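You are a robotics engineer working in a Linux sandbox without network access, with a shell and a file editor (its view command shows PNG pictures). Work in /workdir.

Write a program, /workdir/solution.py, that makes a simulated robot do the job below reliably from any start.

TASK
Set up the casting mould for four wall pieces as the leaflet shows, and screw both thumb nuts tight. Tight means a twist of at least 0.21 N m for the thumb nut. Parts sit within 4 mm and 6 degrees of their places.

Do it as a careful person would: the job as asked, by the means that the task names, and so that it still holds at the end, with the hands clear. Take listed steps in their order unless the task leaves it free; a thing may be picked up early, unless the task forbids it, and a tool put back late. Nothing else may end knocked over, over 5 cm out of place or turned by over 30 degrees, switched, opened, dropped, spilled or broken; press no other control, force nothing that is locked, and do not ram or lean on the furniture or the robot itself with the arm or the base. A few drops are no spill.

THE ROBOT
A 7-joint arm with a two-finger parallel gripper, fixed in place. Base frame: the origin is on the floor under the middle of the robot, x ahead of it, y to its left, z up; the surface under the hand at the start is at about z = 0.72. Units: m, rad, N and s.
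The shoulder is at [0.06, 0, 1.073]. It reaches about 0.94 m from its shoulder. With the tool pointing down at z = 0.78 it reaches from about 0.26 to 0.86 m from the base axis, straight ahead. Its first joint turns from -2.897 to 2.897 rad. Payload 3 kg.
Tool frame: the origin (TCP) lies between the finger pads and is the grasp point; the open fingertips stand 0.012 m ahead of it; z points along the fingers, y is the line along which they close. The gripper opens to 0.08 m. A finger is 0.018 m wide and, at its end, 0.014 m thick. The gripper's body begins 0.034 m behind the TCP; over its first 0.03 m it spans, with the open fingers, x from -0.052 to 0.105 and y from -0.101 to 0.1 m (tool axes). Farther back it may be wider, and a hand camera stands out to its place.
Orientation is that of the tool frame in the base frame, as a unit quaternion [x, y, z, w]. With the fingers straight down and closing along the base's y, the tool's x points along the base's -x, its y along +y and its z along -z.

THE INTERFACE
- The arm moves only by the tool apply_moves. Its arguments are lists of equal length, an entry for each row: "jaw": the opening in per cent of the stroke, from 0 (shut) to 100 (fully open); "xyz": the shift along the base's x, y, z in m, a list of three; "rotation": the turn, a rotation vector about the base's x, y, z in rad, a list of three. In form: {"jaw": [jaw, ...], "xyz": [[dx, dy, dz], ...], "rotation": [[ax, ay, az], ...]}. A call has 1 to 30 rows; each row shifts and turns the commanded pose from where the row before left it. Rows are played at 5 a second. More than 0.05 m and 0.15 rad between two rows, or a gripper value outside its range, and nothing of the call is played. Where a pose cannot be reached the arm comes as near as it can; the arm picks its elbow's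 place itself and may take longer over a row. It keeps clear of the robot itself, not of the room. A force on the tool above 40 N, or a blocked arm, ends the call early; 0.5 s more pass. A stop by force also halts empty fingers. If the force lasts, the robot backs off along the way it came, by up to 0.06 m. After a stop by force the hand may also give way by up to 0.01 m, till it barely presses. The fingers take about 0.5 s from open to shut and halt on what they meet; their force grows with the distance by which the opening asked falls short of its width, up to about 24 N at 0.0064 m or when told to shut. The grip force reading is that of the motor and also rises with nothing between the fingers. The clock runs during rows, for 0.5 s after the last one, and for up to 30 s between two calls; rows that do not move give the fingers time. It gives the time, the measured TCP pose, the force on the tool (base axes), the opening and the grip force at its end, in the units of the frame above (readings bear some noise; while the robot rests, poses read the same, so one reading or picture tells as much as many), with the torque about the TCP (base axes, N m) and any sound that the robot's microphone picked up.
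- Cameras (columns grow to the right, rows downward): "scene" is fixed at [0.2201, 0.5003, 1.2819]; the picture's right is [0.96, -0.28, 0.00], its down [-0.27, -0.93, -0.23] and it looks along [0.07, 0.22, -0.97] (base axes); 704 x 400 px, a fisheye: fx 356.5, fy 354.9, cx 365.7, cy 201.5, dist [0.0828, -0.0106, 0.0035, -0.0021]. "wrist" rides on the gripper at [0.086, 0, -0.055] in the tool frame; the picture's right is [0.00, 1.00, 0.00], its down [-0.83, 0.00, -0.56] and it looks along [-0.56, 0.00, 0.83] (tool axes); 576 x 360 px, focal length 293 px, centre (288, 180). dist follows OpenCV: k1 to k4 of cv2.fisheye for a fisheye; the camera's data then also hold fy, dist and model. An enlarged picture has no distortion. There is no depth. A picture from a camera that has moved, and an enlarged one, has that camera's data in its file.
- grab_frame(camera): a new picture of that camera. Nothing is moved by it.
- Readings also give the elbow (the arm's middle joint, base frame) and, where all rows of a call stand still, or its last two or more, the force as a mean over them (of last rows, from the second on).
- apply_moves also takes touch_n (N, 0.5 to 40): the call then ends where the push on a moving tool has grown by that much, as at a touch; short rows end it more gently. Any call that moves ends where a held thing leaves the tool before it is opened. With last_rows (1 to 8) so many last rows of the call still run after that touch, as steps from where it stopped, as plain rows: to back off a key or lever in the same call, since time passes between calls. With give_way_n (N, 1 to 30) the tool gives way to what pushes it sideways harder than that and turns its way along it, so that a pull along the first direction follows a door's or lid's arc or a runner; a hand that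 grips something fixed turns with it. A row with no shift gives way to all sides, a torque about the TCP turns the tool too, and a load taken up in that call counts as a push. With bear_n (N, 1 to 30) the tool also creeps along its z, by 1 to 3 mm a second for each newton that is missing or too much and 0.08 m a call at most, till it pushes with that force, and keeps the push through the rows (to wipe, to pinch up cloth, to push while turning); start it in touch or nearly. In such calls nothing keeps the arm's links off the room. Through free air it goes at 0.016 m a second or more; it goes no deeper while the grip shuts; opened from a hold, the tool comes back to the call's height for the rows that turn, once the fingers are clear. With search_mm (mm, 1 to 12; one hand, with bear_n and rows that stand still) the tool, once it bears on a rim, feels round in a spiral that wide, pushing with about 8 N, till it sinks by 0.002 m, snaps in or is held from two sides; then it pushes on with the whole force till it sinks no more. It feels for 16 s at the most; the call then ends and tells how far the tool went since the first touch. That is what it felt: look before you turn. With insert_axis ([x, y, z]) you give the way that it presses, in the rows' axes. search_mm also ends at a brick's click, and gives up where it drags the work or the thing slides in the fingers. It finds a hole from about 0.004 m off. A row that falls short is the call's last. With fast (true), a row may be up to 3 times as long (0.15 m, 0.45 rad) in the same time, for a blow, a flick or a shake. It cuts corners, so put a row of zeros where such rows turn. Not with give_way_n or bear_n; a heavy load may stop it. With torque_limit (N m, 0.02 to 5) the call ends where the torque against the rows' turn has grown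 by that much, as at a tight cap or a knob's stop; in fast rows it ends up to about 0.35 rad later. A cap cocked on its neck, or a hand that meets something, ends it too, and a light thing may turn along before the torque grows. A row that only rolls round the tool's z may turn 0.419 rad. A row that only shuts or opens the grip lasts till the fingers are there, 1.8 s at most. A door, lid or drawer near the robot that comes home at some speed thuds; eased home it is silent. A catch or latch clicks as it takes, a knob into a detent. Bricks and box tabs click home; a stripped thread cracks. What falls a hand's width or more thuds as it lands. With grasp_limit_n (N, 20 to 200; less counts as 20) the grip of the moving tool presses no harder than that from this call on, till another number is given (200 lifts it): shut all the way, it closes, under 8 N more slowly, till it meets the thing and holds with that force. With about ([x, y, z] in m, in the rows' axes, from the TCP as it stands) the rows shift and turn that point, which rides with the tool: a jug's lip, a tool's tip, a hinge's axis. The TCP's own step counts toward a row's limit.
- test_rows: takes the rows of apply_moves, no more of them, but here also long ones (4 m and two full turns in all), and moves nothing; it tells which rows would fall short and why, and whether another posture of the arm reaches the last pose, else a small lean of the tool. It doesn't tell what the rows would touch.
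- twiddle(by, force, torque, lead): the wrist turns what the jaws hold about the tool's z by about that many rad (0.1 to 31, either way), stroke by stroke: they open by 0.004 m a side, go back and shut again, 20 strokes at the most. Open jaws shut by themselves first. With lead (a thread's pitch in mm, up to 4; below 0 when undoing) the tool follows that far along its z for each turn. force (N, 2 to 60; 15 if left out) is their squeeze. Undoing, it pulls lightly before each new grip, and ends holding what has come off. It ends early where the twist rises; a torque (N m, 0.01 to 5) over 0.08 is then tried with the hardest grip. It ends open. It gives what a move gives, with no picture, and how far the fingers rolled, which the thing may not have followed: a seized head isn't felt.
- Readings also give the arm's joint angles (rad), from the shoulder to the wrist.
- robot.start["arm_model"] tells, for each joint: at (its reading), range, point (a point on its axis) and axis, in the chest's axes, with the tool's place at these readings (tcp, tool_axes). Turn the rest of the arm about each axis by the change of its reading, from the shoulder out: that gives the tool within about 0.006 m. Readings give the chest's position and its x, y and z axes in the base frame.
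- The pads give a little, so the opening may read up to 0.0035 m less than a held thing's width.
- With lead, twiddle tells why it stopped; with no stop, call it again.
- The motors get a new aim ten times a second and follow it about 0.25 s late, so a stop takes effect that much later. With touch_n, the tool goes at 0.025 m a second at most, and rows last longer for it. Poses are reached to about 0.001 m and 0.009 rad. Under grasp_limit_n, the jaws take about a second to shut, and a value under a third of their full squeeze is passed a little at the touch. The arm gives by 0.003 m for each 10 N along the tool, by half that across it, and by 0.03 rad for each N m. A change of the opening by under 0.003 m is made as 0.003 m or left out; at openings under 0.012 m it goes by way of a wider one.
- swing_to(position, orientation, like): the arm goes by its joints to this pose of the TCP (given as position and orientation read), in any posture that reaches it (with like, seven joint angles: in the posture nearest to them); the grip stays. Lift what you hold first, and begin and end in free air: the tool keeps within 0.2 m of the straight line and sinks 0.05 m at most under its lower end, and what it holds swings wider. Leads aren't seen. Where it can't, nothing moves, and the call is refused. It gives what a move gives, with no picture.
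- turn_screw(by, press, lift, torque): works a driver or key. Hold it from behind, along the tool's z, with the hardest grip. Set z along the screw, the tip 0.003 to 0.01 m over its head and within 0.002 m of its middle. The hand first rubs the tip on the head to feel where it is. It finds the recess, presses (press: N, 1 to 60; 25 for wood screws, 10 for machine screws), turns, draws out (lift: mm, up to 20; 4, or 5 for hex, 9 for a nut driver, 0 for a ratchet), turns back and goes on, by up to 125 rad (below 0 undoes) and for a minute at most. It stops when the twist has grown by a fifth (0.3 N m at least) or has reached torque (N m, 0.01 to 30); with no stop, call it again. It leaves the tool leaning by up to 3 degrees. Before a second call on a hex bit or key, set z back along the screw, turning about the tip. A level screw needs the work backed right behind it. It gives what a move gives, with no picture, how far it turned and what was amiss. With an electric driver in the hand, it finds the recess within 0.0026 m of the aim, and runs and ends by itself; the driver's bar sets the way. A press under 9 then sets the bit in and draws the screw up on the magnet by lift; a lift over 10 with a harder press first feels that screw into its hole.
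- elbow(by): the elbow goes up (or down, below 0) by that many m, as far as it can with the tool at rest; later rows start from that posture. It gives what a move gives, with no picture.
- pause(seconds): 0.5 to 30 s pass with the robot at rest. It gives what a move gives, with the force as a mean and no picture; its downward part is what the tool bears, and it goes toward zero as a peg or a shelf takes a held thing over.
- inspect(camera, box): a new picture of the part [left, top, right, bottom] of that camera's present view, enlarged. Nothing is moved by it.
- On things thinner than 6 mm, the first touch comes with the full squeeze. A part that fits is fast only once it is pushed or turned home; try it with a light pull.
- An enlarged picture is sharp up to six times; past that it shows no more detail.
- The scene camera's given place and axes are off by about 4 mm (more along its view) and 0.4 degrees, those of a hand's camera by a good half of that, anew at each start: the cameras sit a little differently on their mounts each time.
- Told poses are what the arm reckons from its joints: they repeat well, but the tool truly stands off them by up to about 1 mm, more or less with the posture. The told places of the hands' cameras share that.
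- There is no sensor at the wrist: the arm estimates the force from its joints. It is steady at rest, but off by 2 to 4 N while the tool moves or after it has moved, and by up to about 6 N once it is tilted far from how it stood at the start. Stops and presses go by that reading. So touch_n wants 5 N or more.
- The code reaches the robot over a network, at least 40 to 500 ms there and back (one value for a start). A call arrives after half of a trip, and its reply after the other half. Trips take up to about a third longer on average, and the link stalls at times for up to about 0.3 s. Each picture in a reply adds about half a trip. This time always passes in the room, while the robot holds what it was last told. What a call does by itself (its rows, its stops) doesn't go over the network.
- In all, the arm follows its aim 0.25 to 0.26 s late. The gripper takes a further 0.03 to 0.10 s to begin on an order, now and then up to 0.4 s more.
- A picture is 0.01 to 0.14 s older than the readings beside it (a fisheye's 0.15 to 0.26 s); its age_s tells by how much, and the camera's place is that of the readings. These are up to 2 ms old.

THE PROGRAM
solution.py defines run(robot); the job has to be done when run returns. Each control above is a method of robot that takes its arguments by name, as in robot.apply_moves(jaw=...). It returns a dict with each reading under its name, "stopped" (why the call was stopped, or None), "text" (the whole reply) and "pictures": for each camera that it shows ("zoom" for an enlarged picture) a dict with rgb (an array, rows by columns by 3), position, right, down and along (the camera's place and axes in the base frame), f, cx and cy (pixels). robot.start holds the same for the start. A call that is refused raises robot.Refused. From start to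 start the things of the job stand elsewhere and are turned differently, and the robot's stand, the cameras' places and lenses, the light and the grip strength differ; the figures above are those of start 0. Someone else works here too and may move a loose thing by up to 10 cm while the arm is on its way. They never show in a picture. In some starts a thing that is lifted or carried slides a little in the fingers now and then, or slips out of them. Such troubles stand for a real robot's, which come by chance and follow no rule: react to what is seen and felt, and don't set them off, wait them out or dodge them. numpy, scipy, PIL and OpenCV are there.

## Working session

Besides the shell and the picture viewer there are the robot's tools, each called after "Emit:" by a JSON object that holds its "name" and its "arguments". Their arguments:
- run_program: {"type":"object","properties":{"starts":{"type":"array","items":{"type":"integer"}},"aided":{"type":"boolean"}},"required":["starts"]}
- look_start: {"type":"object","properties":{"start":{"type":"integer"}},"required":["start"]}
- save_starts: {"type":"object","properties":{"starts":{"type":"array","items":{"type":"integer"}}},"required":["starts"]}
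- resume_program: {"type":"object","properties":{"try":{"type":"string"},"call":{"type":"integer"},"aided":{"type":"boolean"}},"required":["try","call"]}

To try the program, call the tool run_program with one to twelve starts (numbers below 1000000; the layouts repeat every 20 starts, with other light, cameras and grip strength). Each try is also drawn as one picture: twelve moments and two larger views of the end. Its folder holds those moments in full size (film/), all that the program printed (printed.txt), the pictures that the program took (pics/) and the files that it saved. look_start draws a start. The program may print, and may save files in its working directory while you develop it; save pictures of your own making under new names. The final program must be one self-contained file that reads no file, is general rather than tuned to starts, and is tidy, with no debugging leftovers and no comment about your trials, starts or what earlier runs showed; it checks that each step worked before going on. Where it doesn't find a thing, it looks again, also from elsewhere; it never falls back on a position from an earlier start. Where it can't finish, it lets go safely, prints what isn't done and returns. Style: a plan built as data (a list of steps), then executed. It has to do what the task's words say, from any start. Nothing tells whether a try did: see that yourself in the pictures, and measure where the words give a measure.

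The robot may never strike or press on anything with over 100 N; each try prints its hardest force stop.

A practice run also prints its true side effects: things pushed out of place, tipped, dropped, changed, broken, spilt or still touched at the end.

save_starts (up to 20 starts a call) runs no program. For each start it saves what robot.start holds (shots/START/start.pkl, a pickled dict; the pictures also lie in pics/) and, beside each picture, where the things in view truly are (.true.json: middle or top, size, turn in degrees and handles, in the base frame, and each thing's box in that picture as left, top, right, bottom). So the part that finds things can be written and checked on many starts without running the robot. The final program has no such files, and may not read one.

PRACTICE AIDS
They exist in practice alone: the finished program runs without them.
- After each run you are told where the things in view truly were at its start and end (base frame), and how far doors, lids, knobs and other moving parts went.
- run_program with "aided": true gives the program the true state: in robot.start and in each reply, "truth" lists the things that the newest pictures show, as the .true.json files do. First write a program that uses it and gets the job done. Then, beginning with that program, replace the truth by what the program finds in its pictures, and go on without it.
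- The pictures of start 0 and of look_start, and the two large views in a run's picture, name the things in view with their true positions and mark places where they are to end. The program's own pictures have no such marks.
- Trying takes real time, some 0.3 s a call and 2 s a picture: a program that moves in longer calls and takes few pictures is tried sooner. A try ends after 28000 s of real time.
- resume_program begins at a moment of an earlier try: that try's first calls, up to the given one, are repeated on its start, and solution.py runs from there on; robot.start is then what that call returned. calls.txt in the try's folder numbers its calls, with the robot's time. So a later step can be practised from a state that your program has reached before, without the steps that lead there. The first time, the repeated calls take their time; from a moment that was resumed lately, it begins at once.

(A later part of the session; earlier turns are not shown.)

```bash
cd /workdir; cat src/a_geometry.py src/c_arm.py
```

```text
"""Sets up the casting mould: two sides, five plates, four cages, the clamp bar and two thumb nuts.

Every thing is found by fitting a wire model of it to pictures of the wrist camera. The job is the
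list PLAN; each of its steps is checked in a picture before the next one begins.
Lengths are in mm, angles in rad, and poses are 4 x 4 matrices in the robot's base frame.
"""
import bisect
import contextlib
import copy
import functools
import itertools
from dataclasses import dataclass, replace

import cv2
import numpy as np
from scipy import fft, ndimage
from scipy.spatial.transform import Rotation

PI = np.pi


# ---------------------------------------------------------------- poses

def pose(x=0.0, y=0.0, z=0.0, rx=0.0, ry=0.0, rz=0.0):
    """A shift, and a turn given as a rotation vector."""
    T = np.eye(4)
    T[:3, :3] = cv2.Rodrigues(np.array([rx, ry, rz], float))[0]
    T[:3, 3] = x, y, z
    return T


def inv(T):
    return np.linalg.inv(T)


def carry(T, points):
    return np.asarray(points) @ T[:3, :3].T + T[:3, 3]


def turn_of(T):
    return Rotation.from_matrix(T[:3, :3]).as_rotvec()


def yaw_of(T):
    return np.arctan2(T[1, 0] - T[0, 1], T[0, 0] + T[1, 1])


def wrap(angle, period=2 * PI):
    return (angle + period / 2) % period - period / 2


def raised(T, height):
    return pose(z=height) @ T


def norm(v):
    return np.linalg.norm(v, axis=-1)


def tilt_of(tool):
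    """How far the fingers point off straight down."""
    return np.arccos(np.clip(-tool[2, 2], -1, 1))


def frame_along(origin, direction):
    """A pose whose x points along the direction."""
    turn = Rotation.align_vectors([direction], [[1, 0, 0]])[0]
    return pose(*origin, *turn.as_rotvec())


def near(a, b, distance, angle):
    return norm((a - b)[:3, 3]) < distance and norm(turn_of(inv(a) @ b)) < angle


DOWN = pose(ry=PI)                       # fingers straight down, closing along y
CAMERA_PITCH = 0.597
MOUNT = pose(85.7, 0, -55, ry=-CAMERA_PITCH) @ pose(rz=PI / 2)


def tool_pose(point, yaw, tilt=0.0):
    """The tool at a point; with a tilt its fingers point out along the yaw, away from the camera."""
    return pose(*point, rz=yaw) @ pose(ry=-tilt) @ DOWN


# ---------------------------------------------------------------- wire models

def loop(points):
    return list(zip(points, points[1:] + points[:1]))


def rectangle(x, y, z, a, b):
    return loop([(x - a, y - b, z), (x + a, y - b, z), (x + a, y + b, z), (x - a, y + b, z)])


def ring(x, y, z, radius, corners=16):
    angles = np.arange(corners) * 2 * PI / corners
    return loop([(x + radius * np.cos(a), y + radius * np.sin(a), z) for a in angles])


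def uprights(x, y, a, b, low, high):
    return [((x + i, y + j, low), (x + i, y + j, high)) for i in (-a, a) for j in (-b, b)]


def frame(x, y, a, b, low, high):
    return rectangle(x, y, low, a, b) + rectangle(x, y, high, a, b) + uprights(x, y, a, b, low, high)


def block(x, y, a, b, low, high):
    return [((x - a, y - b, low), (x + a, y + b, high))]


def comb(a, gaps, gap, y, b, low, high):
    """The blocks that are left of a strip from -a to a when gaps are cut across it."""
    ends = [-a, *(x + s * gap for x in gaps for s in (-1, 1)), a]
    return [((left, y - b, low), (right, y + b, high)) for left, right in zip(ends[::2], ends[1::2])]


class Shape:
    """Points along a thing's edges with their directions, boxes that fill it, and its plainest edges."""

    def __init__(self, name, edges, boxes, spacing=2.0, plain=()):
        edges = np.array(edges, float)
        span = edges[:, 1] - edges[:, 0]
        counts = np.maximum(1, np.round(norm(span) / spacing)).astype(int)
        edge = np.repeat(np.arange(len(edges)), counts)
        share = np.concatenate([(np.arange(n) + 0.5) / n for n in counts])
        self.name = name
        self.plain = np.array(plain, float)
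        self.points = edges[edge, 0] + span[edge] * share[:, None]
        self.tangents = (span / norm(span)[:, None])[edge]
        self.boxes = np.array(boxes, float)
        self.corners = np.array([c for box in self.boxes for c in itertools.product(*box.T)])
        self.probes = np.concatenate([self.corners, self.boxes.mean(1), self.points[::max(1, round(8 / spacing))]])
        self.radius = norm(self.corners).max()


BASE_HEIGHT, SLOT_Y, STUD_X, STUD_TIP = 20.0, 31.0, 104.0, 85.0


def base_shape():
    """Origin in the middle of its top; x along the slots."""
    edges = frame(0, 0, 125, 62, -BASE_HEIGHT, 0)
    boxes = block(0, 0, 125, 62, -BASE_HEIGHT, -12) + block(0, 0, 125, 24.8, -12, 0)
    for s in (-1, 1):
        edges += rectangle(0, s * SLOT_Y, 0, 88.2, 6.2) + rectangle(0, s * SLOT_Y, -12, 88.2, 6.2)
        edges += ring(s * STUD_X, 0, 64, 8) + ring(s * STUD_X, 0, STUD_TIP, 3.1, 12)
        edges += ring(s * 112, 48, 0.2, 3.7, 12) + ring(s * 112, -48, 0.2, 3.7, 12)
        boxes += block(0, s * 49.6, 125, 12.4, -12, 0) + block(s * 106.6, 0, 18.4, 62, -12, 0)
        boxes += block(s * STUD_X, 0, 7, 7, 0, 64) + block(s * STUD_X, 0, 3.5, 3.5, 64, STUD_TIP)
    return Shape("base", edges, boxes)


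def side_shape():
    """Like every part, it has its origin in the middle of its top and is gripped along y.

    The grooves face +y.
    """
    edges = uprights(0, 0, 88, 6, -60, 0) + rectangle(0, 0, -61, 88, 6)
    boxes = block(0, -2.5, 88, 3.5, -62, -8) + block(0, 0, 88, 6, -62, -50)
    for x in range(-72, 73, 36):
        left, right = (-88 if x == -72 else x - 11.75), (88 if x == 72 else x + 11.75)
        outline = [(left, -6), (right, -6), (right, 6), (x + 5.2, 6), (x + 5.2, 1),
                   (x - 5.2, 1), (x - 5.2, 6), (left, 6)]
        edges += loop([(u, v, 0) for u, v in outline]) + rectangle(x, 3.5, -50, 5.2, 2.5)
        edges += [((u, 6, 0), (u, 6, -50)) for u in (x - 5.2, x + 5.2)]
        boxes += [((left, -6, -8), (right, 1, 0)), ((left, 1, -50), (x - 5.2, 6, 0)),
                  ((x + 5.2, 1, -50), (right, 6, 0))]
    for x in range(-54, 55, 36):
        edges += rectangle(x, 0, -8, 6.25, 6) + uprights(x, 0, 6.25, 6, -8, 0)
        boxes += block(x, 0, 12.8, 6, -50, -8)
    teeth = [((x - 11.75, -6, 0), (x + 11.75, -6, 0)) for x in (-36, 0, 36)]
    return Shape("side", edges, boxes, plain=frame(0, 0, 88, 6, -61, 0) + teeth)


def plate_shape():
    edges = rectangle(0, 0, 0, 26.9, 3.5) + frame(0, 0, 29.4, 5, -47.5, -2.5)
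    edges += rectangle(0, 0, -50, 26.9, 3.5)
    boxes = block(0, 0, 29.4, 5, -47.5, -2.5) + block(0, 0, 26.9, 3.5, -50, 0)
    return Shape("plate", edges, boxes, 1.5, [edges[0], edges[8], ((29.4, 5, -47.5), (29.4, 5, -2.5))])


def cage_shape():
    """A bar with a lug under it, which carries the mesh."""
    edges = frame(0, 0, 42, 6, -19, 0) + rectangle(0, 0, -22, 42, 4.5)[1::2] + rectangle(0, 0, -26.5, 21, 4)[::2]
    edges += [((x, 0, -28), (x, 0, -57)) for x in (-16, 16)] + [((-19, 0, -55), (19, 0, -55))]
    boxes = block(0, 0, 42, 6, -19, 0) + block(0, 0, 42, 4.5, -22, -19) + block(0, 0, 23, 4, -26.5, -22)
    return Shape("cage", edges, boxes + block(0, 0, 19, 0.2, -59, -26.5), 1.5, [edges[0], edges[4]])


def bar_shape():
    edges = frame(0, 0, 118, 11, -12, 0) + ring(STUD_X, 0, 0, 4.9, 24) + ring(-STUD_X, 0, 0, 4.9, 24)
    return Shape("bar", edges, block(0, 0, 118, 11, -12, 0), plain=edges[:1])


def nut_shape():
    """A wheel with twelve flats, two of which face along y, and a collar under it."""
    rim = np.array(ring(0, 0, 0, 16.05, 12) + ring(0, 0, -11, 16.05, 12))
    edges = list(carry(pose(rz=PI / 12), rim)) + ring(0, 0, 0, 4.3, 20)
    edges += ring(0, 0, -16, 8, 24) + ring(0, 0, -16, 4.3, 20)
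    boxes = [b for a, c in ((15.5, 4.1), (11.3, 11.3), (4.1, 15.5)) for b in block(0, 0, a, c, -11, 0)]
    return Shape("nut", edges, boxes + block(0, 0, 5.6, 5.6, -16, -11), 1.5)


def tray_shape(name, a, b, height, slots, gap, length):
    """A block with slots along y. Like every holder, it has its origin in the middle of its foot."""
    edges = frame(0, 0, a, b, 0, height) + [e for x in slots for e in rectangle(x, 0, height, gap, length)]
    boxes = block(0, 0, a, b, 0, 5) + comb(a, slots, gap, 0, b, 0, height)
    for s in (-1, 1):
        boxes += block(0, s * (b + length) / 2, a, (b - length) / 2, 0, height)
    return Shape(name, edges, boxes)


def rack_shape(notches):
    edges, boxes = rectangle(0, 0, 0, 95, 37) + rectangle(0, 0, 5, 95, 26), block(0, 0, 95, 37, 0, 5)
    for y in (-31, 31):
        teeth = comb(95, notches, 6.6, y, 5, 0, 52)
        edges += uprights(0, y, 95, 5, 5, 52)
        edges += [e for (left, *_), (right, *_) in teeth
                  for e in rectangle((left + right) / 2, y, 52, (right - left) / 2, 5)]
        boxes += teeth + block(0, y, 95, 5, 0, 46)
    return Shape("cage holder", edges, boxes)


BASE, SIDE, PLATE, CAGE, BAR, NUT = (make() for make in (
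    base_shape, side_shape, plate_shape, cage_shape, bar_shape, nut_shape))
ACROSS = pose(rz=PI / 2)
PLATE_SLOTS, CAGE_NOTCHES = (-88, -44, 0, 44, 88), (-72, -24, 24, 72)

# What stands on the table at the start: each kit is a list of shapes and their poses in it.
KITS = {
    "base": [(BASE, pose(z=BASE_HEIGHT))],
    "side": [(tray_shape("side holder", 42, 100, 15, (-24, 24), 6.6, 89.3), ACROSS),
             (SIDE, pose(0, -24, 67)), (SIDE, pose(0, 24, 67, rz=PI))],
    "plate": [(tray_shape("plate holder", 105, 38, 14.5, PLATE_SLOTS, 5.6, 30.2), pose())]
    + [(PLATE, pose(x, 0, 55) @ ACROSS) for x in PLATE_SLOTS],
    "cage": [(rack_shape(CAGE_NOTCHES), pose())] + [(CAGE, pose(x, 0, 68) @ ACROSS) for x in CAGE_NOTCHES],
    "bar": [(BAR, pose(z=12))],
    "nut": [(NUT, pose(z=16))],
    "leaflet": [(Shape("leaflet", [((-210, 0, 1), (210, 0, 1))], block(0, 1, 210, 1, 0, 1), 4), pose()),
                (Shape("leaflet", [((x, 0, 0), (x, 0, 297)) for x in (-210, 210)],
                       block(0, 25, 210, 25, 0, 297), 4), pose(rx=-0.47))],
}


class Thing:
    """A shape at a pose."""

    def __init__(self, shape, at):
        self.shape, self.pose = shape, at

    def __setattr__(self, name, value):
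        super().__setattr__(name, value)
        for derived in ("back", "probes", "extent"):
            self.__dict__.pop(derived, None)

    def back(self):
        return inv(self.pose)

    def probes(self):
        return carry(self.pose, self.shape.probes)

    def extent(self):
        return np.array([self.probes.min(0), self.probes.max(0)])

    def points(self):
        return carry(self.pose, self.shape.points)

    def lowest(self):
        return (self.shape.corners @ self.pose[2, :3]).min() + self.pose[2, 3]

    def middle(self):
        return carry(self.pose, (self.shape.corners.min(0) + self.shape.corners.max(0)) / 2)

    def hides(self, points, eye):
        """Which of the points this thing hides from the eye."""
        start = carry(self.back, points)[:, None]
        ray = carry(self.back, eye) - start + 1e-9
        a = (self.shape.boxes[:, 0] + 0.2 - start) / ray
        b = (self.shape.boxes[:, 1] - 0.2 - start) / ray
        enter, leave = np.minimum(a, b).max(-1), np.maximum(a, b).min(-1)
        return ((leave > np.maximum(enter, 0)) & (enter < 1)).any(1)

    def distances(self, points):
        """How far each point is from this thing; below zero inside it."""
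        points, (low, high) = carry(self.back, points).T[:, None], self.shape.boxes.transpose(1, 2, 0)[..., None]
        gap = np.maximum(low - points, points - high)
        return (np.sqrt((np.maximum(gap, 0) ** 2).sum(0)) + np.minimum(gap.max(0), 0)).min(0)

    def distance(self, others, most):
        """How far the nearest of some other things is, up to a limit."""
        extents = np.array([other.extent for other in others]).reshape(-1, 2, 3)
        apart = np.maximum(extents[:, 0] - self.extent[1], self.extent[0] - extents[:, 1]).max(1)
        for k in np.argsort(apart):
            if apart[k] >= most:
                break
            most = min(most, self.distances(others[k].probes).min(), others[k].distances(self.probes).min())
        return most


def kit(name, at=np.eye(4)):
    return [Thing(shape, at @ place) for shape, place in KITS[name]]


def edges_of(things):
    return (np.concatenate([t.points() for t in things]),
            np.concatenate([t.shape.tangents @ t.pose[:3, :3].T for t in things]))


def shift(things, motion):
    for thing in things:
        thing.pose = motion @ thing.pose


@functools.lru_cache(maxsize=None)
def fingers(gap):
    """The two fingers at this opening, in the tool's frame."""
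    boxes = []
    for s in (-1, 1):
        for low, high, thick in ((-6, 12, 14), (-14, -6, 18.5), (-24, -14, 23), (-40, -24, 27)):
            boxes += block(0, s * (gap + thick) / 2, 9 if low == -6 else 10.5, thick / 2, low, high)
    return Shape("fingers", [e for s in (-1, 1) for e in frame(0, s * (gap / 2 + 7), 9, 7, -6, 12)], boxes, 9)


def body_shape():
    """The gripper's body, the camera and the wrist, in the tool's frame."""
    parts = [(0, 0, 22, 103, -70, -34), (0, 0, 33, 104, -105, -70), (26.5, 0, 80, 16, -115, -44),
             (0, 0, 62, 62, -260, -105)]
    return Shape("body", [e for p in parts[:3] for e in frame(*p)], [b for p in parts for b in block(*p)], 15)


BODY = body_shape()
POINT, WRIST_RADIUS = Shape("point", [((0, 0, 0), (0, 0, 1))], block(0, 0, 0, 0, 0, 1)), 75


def visible(points, eye, things):
    seen = np.ones(len(points), bool)
    for thing in things:
        seen[seen] = ~thing.hides(points[seen], eye)
    return seen


# ---------------------------------------------------------------- the arm

class Trouble(Exception):
    """The job can't go on."""


class Setback(Exception):
    """This go at a step has failed; the step can be begun anew."""


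SHOULDER = np.array([60.0, 0.0, 1073.0])
EMPTY = 2.0                              # fingers that are nearer than this hold nothing
ROLL_MIDDLE, ROLL_ROOM = 0.82, 2.75      # the last joint's range, as the tool's yaw from the radial


def bearing(point):
    return np.arctan2(point[1], point[0] - SHOULDER[0])


def roll_of(tool):
    return wrap(yaw_of(tool @ DOWN) - bearing(tool[:3, 3]) - ROLL_MIDDLE)


def wrist_of(tool):
    """The middle of the wrist, with the elbow up. The straight arm holds it 720 from the shoulder."""
    along = tool[:3, 2]
    flange = tool[:3, 3] - 207 * along
    inward = np.r_[SHOULDER[:2] - flange[:2], 0]
    inward -= (inward @ along) * along
    return flange + 88 * inward / norm(inward)


def line(start, goal, step):
    """Poses from start to goal that keep their distance from the robot, turning as the last joint allows."""
    ends = np.array([[norm(T[:2, 3] - SHOULDER[:2]), bearing(T[:3, 3]), T[2, 3], roll_of(T)] for T in (start, goal)])
    yaws = ends[:, 1] + ends[:, 3] + ROLL_MIDDLE
    lean_a, lean_b = pose(rz=-yaws[0]) @ start, pose(rz=-yaws[1]) @ goal
    lean = turn_of(inv(lean_a) @ lean_b)
    way = (ends[1] - ends[0])[:3] * [1, ends[:, 0].max(), 1]
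    count = int(max(norm(way) / step, (abs(yaws[1] - yaws[0]) + norm(lean)) / 0.13)) + 1
    poses = []
    for share in np.linspace(0, 1, count + 1):
        radius, towards, z, roll = ends[0] + share * (ends[1] - ends[0])
        T = pose(rz=towards + roll + ROLL_MIDDLE) @ lean_a @ pose(0, 0, 0, *(share * lean))
        T[:3, 3] = SHOULDER[0] + radius * np.cos(towards), radius * np.sin(towards), z
        poses.append(T)
    return poses


def way_up(tool, distance):
    """The tool moved upward, as far as that can be done along the faces of its pads."""
    direction = [0, 0, 1] - tool[2, 1] * tool[:3, 1]
    return pose(*distance * direction / norm(direction)) @ tool


class Arm:
    """The robot's controls, in poses and mm."""

    def __init__(self, robot):
        self.robot = robot
        self.lens = Thing(None, np.eye(4))
        self.note(robot.start)
        self.aim, self.opening = self.pose, self.gap

    def note(self, reply):
        turn = Rotation.from_quat(reply["orientation"]).as_rotvec()
        self.pose = pose(*np.multiply(reply["position"], 1000), *turn)
        self.gap, self.joints = reply["finger_gap"] * 1000, reply["joint angles"]
        return reply

    def rows(self, poses):
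        pairs = list(zip(poses, poses[1:]))
        return dict(jaw=[float(np.clip(self.opening / 0.8, 0, 100))] * len(pairs),
                    xyz=[((b - a)[:3, 3] / 1000).tolist() for a, b in pairs],
                    rotation=[turn_of(b @ inv(a)).tolist() for a, b in pairs])

    def follow(self, poses, **options):
        """Moves through the poses. Returns why it was stopped, or None."""
        poses = poses + poses[-1:]
        for first in range(0, len(poses) - 1, 30):
            some = poses[first:first + 31]
            reply = self.note(self.robot.apply_moves(**self.rows(some), **options))
            if reply["stopped"] or not near(self.pose, some[-1], 7, 0.05):
                self.aim = self.pose
                return reply["stopped"] or "the pose is out of reach"
        miss = inv(poses[-1]) @ self.pose
        self.aim = poses[-1] @ pose(*0.3 * miss[:3, 3], *0.3 * turn_of(miss))
        return None

    def can_follow(self, poses):
        some = [poses[k] for k in np.unique(np.linspace(0, len(poses) - 1, 31).round().astype(int))]
        with contextlib.suppress(self.robot.Refused):
            return "fall short" not in self.robot.test_rows(**self.rows(some))["text"]
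        return True

    def is_twisted(self):
        """Whether the elbow has wandered off to one side."""
        return abs(self.joints[0] - bearing(self.pose[:3, 3])) > 1.0

    def untwist(self, height):
        """Swings the arm into its plain posture, with the tool at this height."""
        towards = bearing(self.pose[:3, 3])
        goal = tool_pose(SHOULDER * [1, 1, 0] + [520 * np.cos(towards), 520 * np.sin(towards), height], towards)
        with contextlib.suppress(self.robot.Refused):
            self.note(self.robot.swing_to(position=(goal[:3, 3] / 1000).tolist(),
                                          orientation=Rotation.from_matrix(goal[:3, :3]).as_quat().tolist(),
                                          like=[towards, 0.2, 0, 1.9, 0, 1.1, 0]))
            self.aim = self.pose

    def move(self, goal, step=40, **options):
        return self.follow(line(self.aim, goal, step), **options)

    def settle(self, goal):
        """Takes out what a move has left of the way to the goal."""
        for _ in range(3):
            if near(self.pose, goal, 0.7, 0.006) or self.follow(line(self.pose, goal, 10)):
                return

    def grip(self, opening):
        self.opening = opening
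        self.note(self.robot.apply_moves(**self.rows([self.aim] * 4)))

    def twiddle(self, **options):
        reply = self.note(self.robot.twiddle(**options))
        self.aim, self.opening = self.pose, self.gap
        return reply

    def look(self, *subjects):
        """A picture, and an enlarged one of each set of points."""
        whole = Picture(self.robot.grab_frame(camera="wrist")["pictures"]["wrist"], self.gap, self.lens)
        pictures = [whole]
        for points in subjects:
            uv = whole.project(points[whole.shows(points, [], 0)])
            if len(uv):
                share = np.clip((np.ptp(uv, axis=0) + 30) / whole.size, 0.2, 0.6).max()
                half = whole.size * share / 2
                middle = np.clip((uv.min(0) + uv.max(0)) / 2, half, whole.size - half)
                reply = self.robot.inspect(camera="wrist", box=np.r_[middle - half, middle + half].tolist())
                pictures.append(Picture(reply["pictures"]["zoom"], self.gap, self.lens))
        return pictures
```

```bash
cd /workdir; cat src/d_grips.py src/e_scene.py
```

```text
# ---------------------------------------------------------------- ways to hold the parts

MOST_TILT = 1.15                         # of the tool from straight down
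RELEASE_PLAY = 6                         # how much wider than the part the fingers open to let it go
PAD = np.array([(x, 0, z) for x in np.arange(-8, 9.0) for z in np.arange(-5.5, 12)])   # a point for each mm2


@dataclass(frozen=True, eq=False)
class Grip:
    tool: np.ndarray                     # in the part's frame
    width: float                         # between the faces that the fingers take
    opening: float = 0.0
    price: float = 0.0
    draw: np.ndarray = None              # how the closing fingers shift or tip the part
    vague: bool = False                  # a pinch on edges, in which the part may turn

    def approach(self, part):
        return part.pose @ (self.tool if self.draw is None else self.draw @ self.tool)


def headroom(tool, opening):
    """The height of the highest level surface that the hand keeps clear of."""
    return min(Thing(BODY, tool).lowest() - 3.5, Thing(fingers(round(opening)), tool).lowest() - 0.8)


def top_grips(width, heights, along=(0,), tilts=(0,), shifts=(), leans=(), foot=0, turns=2, extra_price=0):
    """Grips from above, by the part's faces; the plainest cost the least. A lean tips the part about its foot."""
    draws = [(None, 0, 0)] + [(pose(y=s * y), 2 * y, y / 8) for y in shifts for s in (-1, 1)]
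    draws += [(pose(z=foot) @ pose(rx=s * a) @ pose(z=-foot), -2 * foot * a, 0.4 + 50 * a * a)
              for a in leans for s in (-1, 1)]
    grips = []
    for z, x, tilt, (draw, extra, price), play, k in itertools.product(
            heights, along, tilts, draws, (12, 5), range(turns)):
        price += (z - heights[0]) * (3 + z - heights[0]) / 25 + abs(x - along[0]) / 60 + 2.5 * abs(tilt) + (play < 12)
        tool = pose(rz=2 * PI * k / turns) @ tool_pose((x, 0, z), 0, tilt)
        grips.append(Grip(tool, width, width + extra + play, price + extra_price, draw))
    return grips


def round_grips(at, width, half, xs=(0,), zs=(0,), price=0.0):
    """Grips from all round on two faces that lie width apart along the y of a frame, aimed at points of them."""
    grips = []
    for x, z, angle, short in itertools.product(xs, zs, np.arange(24) * PI / 12, (0, 4, 8, 11, 14)):
        tool = pose(x, 0, z, ry=angle) @ pose(z=-short)
        area = (np.abs(carry(tool, PAD)[:, ::2]) < half).all(1).sum()
        if area >= 30:
            grips += [Grip(at @ tool @ pose(rz=k * PI), width, width + play,
                           price + 70 / area + np.hypot(x, z) / 90 + (play < 12))
                      for k in (0, 1) for play in (12, 6)]
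    return grips


def pinches(part, cell=2.0):
    """Grips on whatever of a part comes between the fingers, from wherever they can point."""
    cloud = np.concatenate([np.mgrid[tuple(slice(a, b, 1j * int((b - a) / 1.4 + 2)) for a, b in box.T)].reshape(3, -1).T
                            for box in part.shape.boxes if np.ptp(box, axis=0).min() > 1])
    grips, centre = [], part.middle()
    for yaw, tilt in itertools.product(np.arange(24) * PI / 12, (0, 0.35, 0.7, -0.35)):
        axes = tool_pose(centre, yaw, tilt)
        local = carry(inv(axes) @ part.pose, cloud)
        corner = local[:, ::2].min(0) - 12
        cells = np.round((local[:, ::2] - corner) / cell).astype(int)
        depth = np.full((2, *cells.max(0) + 7), -np.inf)                   # how far the part reaches to either side
        for side, sign in zip(depth, (1, -1)):
            np.maximum.at(side, tuple(cells.T), sign * local[:, 1])
        pads, wider = (ndimage.maximum_filter(depth, (1, n, n)) for n in (9, 13))
        area = (9 * cell) ** 2 * ndimage.uniform_filter(1.0 * np.isfinite(depth[0]), 9)
        for i, j in np.argwhere(area[::3, ::2] > 50) * [3, 2]:
            width = pads[:, i, j].sum()
            wedge = wider[:, i, j].sum() - width
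            if 8 < width < 68 and wedge < 5.5:
                x, z = corner + cell * np.array([i, j])
                tool = axes @ pose(x, pads[0, i, j] - width / 2, z - 3)
                price = 2 + wedge / 2 + 100 / area[i, j] + norm((tool[:3, 3] - centre)[:2]) / 25
                grips.append(Grip(part.back @ tool, width, width + 7, price, vague=True))
    return grips


def both_ways(*values):
    return (0, *values, *(-v for v in values))


@dataclass(frozen=True, eq=False)
class Rest:
    """A way to put a part on the table."""
    turn: np.ndarray
    price: float = 0.0
    topples: bool = False                # the part falls over when it is let go

    def pose_for(self, part):
        """The part's pose, on a table at the origin."""
        thing = Thing(part.shape, part.pose if self.turn is None else self.turn)
        return pose(*-thing.middle()[:2], -thing.lowest()) @ thing.pose


AS_IT_IS = Rest(None, 18, True)


@dataclass(frozen=True)
class Kind:
    """How a kind of part is handled."""
    shape: Shape
    entry: float                         # how far over its seat it first meets the mould
    slack: int                           # how far over its seat it may be let go
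    ways: int                            # in how many ways round it fits its seat
    grips: list                          # those with which it can be set in
    other_grips: list                    # those with which it can only be laid elsewhere
    rests: list                          # from which it can be taken for its seat
    flip: np.ndarray = None              # turns it upside down, if it is the same either way up

    def places(self, seat):
        return [seat @ pose(rz=k * 2 * PI / self.ways) for k in range(self.ways)]

    def righted(self, at):
        return at @ self.flip if self.flip is not None and at[2, 2] < 0 else at


EDGEWAYS = pose(rx=PI / 2)
ON_END = [Rest(pose(ry=s * PI / 2), 1) for s in (-1, 1)]
KINDS = {kind.shape.name: kind for kind in (
    Kind(SIDE, 12, 6, 1,
         top_grips(12, (-5, -1), (0, -36, 36, -72, 72), (0, 0.2, -0.2, 0.35, -0.35, -0.55), leans=(0.11, 0.2), foot=-57),
         round_grips(pose(z=-31) @ EDGEWAYS, 62, (88, 6), both_ways(36, 72))
         + round_grips(pose(z=-31), 12, (88, 31), both_ways(36, 72), both_ways(22)),
         [Rest(pose()), *ON_END]),
    Kind(PLATE, 50, 32, 2,
         top_grips(10, (-3, -1, 2, 5), tilts=(0, 0.2, -0.2, -0.4), leans=(0.1,), foot=-45),
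         round_grips(pose(z=-25) @ ACROSS, 58.8, (5, 22.5), zs=both_ways(10, 18))
         + round_grips(pose(z=-25) @ EDGEWAYS, 50, (26.9, 3.5), both_ways(12, 21))
         + round_grips(pose(z=-25), 10, (29.4, 22.5), both_ways(20), both_ways(15)),
         [Rest(pose()), Rest(pose(rx=PI)), *(Rest(r.turn, 5) for r in ON_END)], pose(z=-50, rx=PI)),
    Kind(CAGE, 45, 6, 2,
         top_grips(12, (-0.5, 1.5, 4, 6), (0, -12, 12), (0, 0.2, -0.2, -0.4, -0.6, -0.8, -0.95), leans=(0.08, 0.16),
                   foot=-22),
         round_grips(pose(z=-10), 12, (42, 9), both_ways(16, 32, 44), (0, -6))
         + [g for x in (-33.5, 33.5) for g in round_grips(pose(x, 0, -11) @ EDGEWAYS, 22, (8.5, 5), both_ways(4, 8, 13))]
         + round_grips(pose(z=-45), 4.6, (16, 10), price=3),
         ON_END),
    Kind(BAR, 21, 14, 2,
         top_grips(22, (2, 5), (-36, -50, -65, -90), (0, -0.3), shifts=(4, 12, 22))
         + top_grips(22, (2, 5), (0, 36, 65, 90), (0, -0.3), shifts=(4, 12, 22), extra_price=7),   # no hole in view
         top_grips(22, (2, 5), (0, 36, 65, 90), (0, -0.3), shifts=(4, 12, 22))
         + round_grips(pose(z=-6), 22, (118, 6), both_ways(36, 70, 95))
         + round_grips(pose(z=-6) @ EDGEWAYS, 12, (118, 11), both_ways(36, 70)),
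         [Rest(pose()), Rest(pose(rx=PI)), *(Rest(pose(rx=a), 12, True) for a in (-2.4, -0.74, 0.74, 2.4))],
         pose(z=-12, rx=PI)),
    Kind(NUT, 3, 0, 12,
         top_grips(31, (-1.5, 0.5, 3), turns=12),
         top_grips(31, (-1.5, 0.5, 3), tilts=(0.2, -0.2, 0.33, -0.4, -0.6), turns=12)
         + [g for k in range(6) for g in round_grips(pose(z=-5.5, rz=k * PI / 6), 31, (4.1, 5.5), zs=both_ways(4, 9.5))],
         [Rest(pose()), *(Rest(pose(ry=a) @ pose(rz=k * PI / 6), 2 + 4 * a, True)
                          for a in (0.26, 0.52, 1.05, PI / 2, 1.7) for k in range(12))]),
)}


# ---------------------------------------------------------------- planning

DETOUR = 2.5                             # the price of laying a part elsewhere before it is set in


@dataclass(frozen=True, eq=False)
class Carry:
    """A way to carry a part to its seat or, as a detour, to another place on the table."""
    cost: float = np.inf
    part: Thing = None
    grip: Grip = None
    place: np.ndarray = None
    rest: Rest = None                    # for a detour


def cheapest(carries):
    return min(carries, key=lambda option: option.cost, default=Carry())


class Scene:
    """What is known of the table, and what that allows the hand to do."""

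    def __init__(self):
        self.table = 720.0
        self.mould = []                  # the base, and what has been set into it
        self.stock = []                  # groups on the table: a holder with its parts, or a part alone
        self.scenery = []
        self.clutter = np.zeros((0, 3))  # points of things that have no model
        self.area = None                 # points of the kit as it stood at first
        self.shunned = []                # poses of the hand that have given trouble, and their prices
        self.tumbles = []                # the toppling rests that have been tried

    @property
    def base(self):
        return self.mould[0].pose

    def world(self, without=None):
        return [t for group in (self.mould, self.scenery, *self.stock) for t in group if t is not without]

    def group_of(self, part):
        return next(group for group in self.stock if part in group)

    def supply(self, name):
        return [t for group in self.stock for t in group if t.shape.name == name]

    def remove(self, part):
        self.stock = [rest for rest in ([t for t in group if t is not part] for group in self.stock) if rest]

    def room(self, thing, world, most=30.0):
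        """The distance of a thing from the table and from the known things on it, up to a limit."""
        return thing.distance(world, min(thing.lowest() - self.table, most))

    def hand_room(self, tool, opening, world, most=(30.0, 30.0)):
        """The room round the gripper's body with the wrist, and round the fingers."""
        wrist = self.room(Thing(POINT, pose(*wrist_of(tool))), world, most[0] + WRIST_RADIUS) - WRIST_RADIUS
        return self.room(Thing(BODY, tool), world, wrist), self.room(Thing(fingers(round(opening)), tool), world, most[1])

    def crowding(self, thing, margin):
        """How many clutter points lie within the margin round a thing."""
        close = self.clutter[norm(self.clutter - thing.pose[:3, 3]) < thing.shape.radius + margin]
        return (thing.distances(close) < margin).sum()

    def strain(self, tool, opening, world):
        """How unwelcome a pose of the hand is: too near things, or near the arm's limits."""
        roll, tilt, arm = abs(roll_of(tool)), tilt_of(tool), wrist_of(tool) - SHOULDER
        span, spread = norm(arm), norm(arm[:2])
        if roll > ROLL_ROOM or tilt > MOST_TILT or span > 713 or spread < 160 or headroom(tool, opening) < self.table - 1:
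            return np.inf
        body, tips = self.hand_room(tool, opening, world, (20, 1.2))
        if body < 1.5 or tips < 0:
            return np.inf
        return (max(0, 1 - body / 20) ** 2 + max(0, 4 - body) + 2 * max(0, 1.2 - tips)
                + 0.02 * self.crowding(Thing(BODY, tool), 8)
                + max(0, span - 660) / 40 + max(0, span - 700) / 8 + max(0, 235 - spread) / 25
                + tilt ** 2 + 0.05 * roll ** 2 + 5 * max(0, roll - 2.5)
                + sum(price for bad, price in self.shunned if near(tool, bad, 25, 0.15)))

    def grip_cost(self, part, grip, world):
        cost = grip.price + self.strain(grip.approach(part), grip.opening, world + [part])
        if cost < np.inf and grip.draw is not None:
            before, after = (self.room(Thing(part.shape, raised(T, 10)), world)
                             for T in (part.pose, part.pose @ grip.draw))
            if after < min(1, before - 1):
                return np.inf
        return cost

    def release_height(self, place, grip, world, most):
        """How far over a place a part has to be let go for the hand to keep clear."""
        def clear(height):
            body, tips = self.hand_room(raised(place, height) @ grip.tool, grip.width + RELEASE_PLAY, world, (3, 1))
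            return body > 2.5 and tips > 0.8

        return 0 if clear(0) else bisect.bisect_left(range(most), True, key=clear)

    def best_place(self, kind, seat, grip, world):
        """Of the ways round in which a part fits its seat, the one that suits the hand: (cost, place)."""
        options = []
        for place in sorted(kind.places(seat), key=lambda p: abs(roll_of(p @ grip.tool)))[:5]:
            height = self.release_height(place, grip, world, kind.slack)
            tool = raised(place, height) @ grip.tool
            options.append((self.strain(tool, grip.width + RELEASE_PLAY, world) + 0.05 * height, place))
        return min(options, key=lambda option: option[0])

    def best_carry(self, part, world, seat=None):
        """The grip that suits a part where it is and at its seat."""
        kind, best, placings = KINDS[part.shape.name], Carry(), {}
        for grip in sorted(kind.grips, key=lambda grip: grip.price):
            if grip.price >= best.cost:
                break
            hold = grip.tool.tobytes()
            if hold not in placings:
                placings[hold] = (0, None) if seat is None else self.best_place(kind, seat, grip, world)
            cost, place = placings[hold]
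            if cost + grip.price < best.cost:
                best = cheapest([best, Carry(cost + self.grip_cost(part, grip, world), part, grip, place)])
        return best

    def open_places(self, shape, lying, world, cell=5):
        """Poses for a lying part within the area that the kit takes up, the most open first: (price, pose)."""
        corner = self.area.min(0) - 150
        ground = np.zeros(((self.area.max(0) + 150 - corner) / cell).astype(int)[::-1], np.uint8)

        def outline(points):
            return cv2.convexHull(np.round((points[:, :2] - corner) / cell).astype(np.int32))

        cv2.fillConvexPoly(ground, outline(self.area), 1)
        ground = cv2.dilate(ground, np.ones((9, 9), np.uint8))
        for thing in world:
            cv2.fillConvexPoly(ground, outline(carry(thing.pose, thing.shape.corners)), 0)
        for point in self.clutter:
            cv2.circle(ground, outline(point[None])[0, 0].tolist(), 3, 0, -1)
        ground = cell * cv2.distanceTransform(ground, cv2.DIST_L2, 5)
        cells = 4 * np.argwhere(ground[::4, ::4] > 12)[:, ::-1]
        places = []
        for yaw in yaw_of(self.base) + np.arange(12) * PI / 6:
            footprint = carry(pose(rz=yaw) @ lying, shape.probes)[:, :2] / cell
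            clear = lookup(ground, cells[:, None] + footprint).min(1)
            for (x, y), free in zip(corner + cell * cells[clear > 12], clear[clear > 12]):
                price = max(0, 60 - free) / 25 + max(0, abs(np.hypot(x, y) - 560) - 100) / 80
                places.append((price, x, y, yaw))
        return [(price, pose(x, y, self.table, rz=yaw) @ lying) for price, x, y, yaw in sorted(places)[:240]]

    def best_spot(self, part, grip, rest, drop, onward):
        """Where to put a part, given how it is held and how it is to lie: (cost, place)."""
        kind, world = KINDS[part.shape.name], self.world(part)
        options = [(price + self.strain(place @ grip.tool, grip.width + RELEASE_PLAY, world), place)
                   for price, place in self.open_places(part.shape, raised(rest.pose_for(part), drop), world)]
        best, tried = (np.inf, None), []
        for cost, place in sorted(options, key=lambda option: option[0]):
            if cost >= best[0] or len(tried) == 8:
                break
            if not any(near(place, other, 45, 0.3) for other in tried):
                tried.append(place)
                cost += 0 if rest.price > 3 or rest.topples else onward(Thing(part.shape, kind.righted(place)))
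                best = min(best, (cost, place), key=lambda option: option[0])
        return best

    def best_detour(self, part, onward, limit, held_by=None):
        """A way to lay a part elsewhere for less than the limit; onward tells what it costs to take it from there."""
        kind, world = KINDS[part.shape.name], self.world(part)
        lying = {rest: rest.pose_for(part) for rest in (*kind.rests, AS_IT_IS)}
        grips = [held_by] if held_by else kind.grips + kind.other_grips + (pinches(part) if limit == np.inf else [])
        options = []
        for grip in grips:
            tool = grip.approach(part)
            if tilt_of(tool) > MOST_TILT or headroom(tool, grip.opening) < self.table - 1:
                continue
            for rest in [AS_IT_IS] if grip.vague else lying:
                there = lying[rest] @ grip.tool
                if tilt_of(there) < MOST_TILT:
                    drop = max(0, -headroom(there, grip.width + RELEASE_PLAY))
                    if drop <= (50 if rest.topples else 0):
                        price = DETOUR + rest.price + 0.15 * drop + 2 * self.tumbles.count(rest)
                        least = price + grip.price + tilt_of(tool) ** 2 + tilt_of(there) ** 2
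                        options.append((least, price, grip, rest, drop))
        grip_cost = functools.cache(lambda grip: 0 if held_by else self.grip_cost(part, grip, world))
        feasible = []
        for least, price, grip, rest, drop in sorted(options, key=lambda option: option[0]):
            if least > limit or len(feasible) > 40 and least > min(option[0] for option in feasible) + 2:
                break
            if grip_cost(grip) < np.inf:
                least += grip_cost(grip) - grip.price - tilt_of(grip.approach(part)) ** 2
                feasible.append((least, price + grip_cost(grip), grip, rest, drop))
        best, tried = Carry(limit), []
        for least, price, grip, rest, drop in sorted(feasible, key=lambda option: option[0]):
            if least < best.cost - 1 and tried.count(rest) < 2 and len(tried) < 6:
                tried.append(rest)
                cost, place = self.best_spot(part, grip, rest, drop, onward)
                best = cheapest([best, Carry(price + cost, part, grip, place, rest)])
        return best if best.part else Carry()

    def best_move(self, parts, seat=None):
        """The best next move for one of some parts that is to get to a seat."""
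        direct = cheapest(self.best_carry(part, self.world(part), seat) for part in parts)
        if direct.cost < DETOUR + 2:
            return direct
        return cheapest([direct, *(self.best_detour(part, self.onward(part, seat), direct.cost)
                                   for part in ([direct.part] if direct.part else parts))])

    def onward(self, part, seat=None):
        """A function that tells what it would cost to take the part to its seat from another place."""
        return lambda there: self.best_carry(there, self.world(part), seat).cost
```

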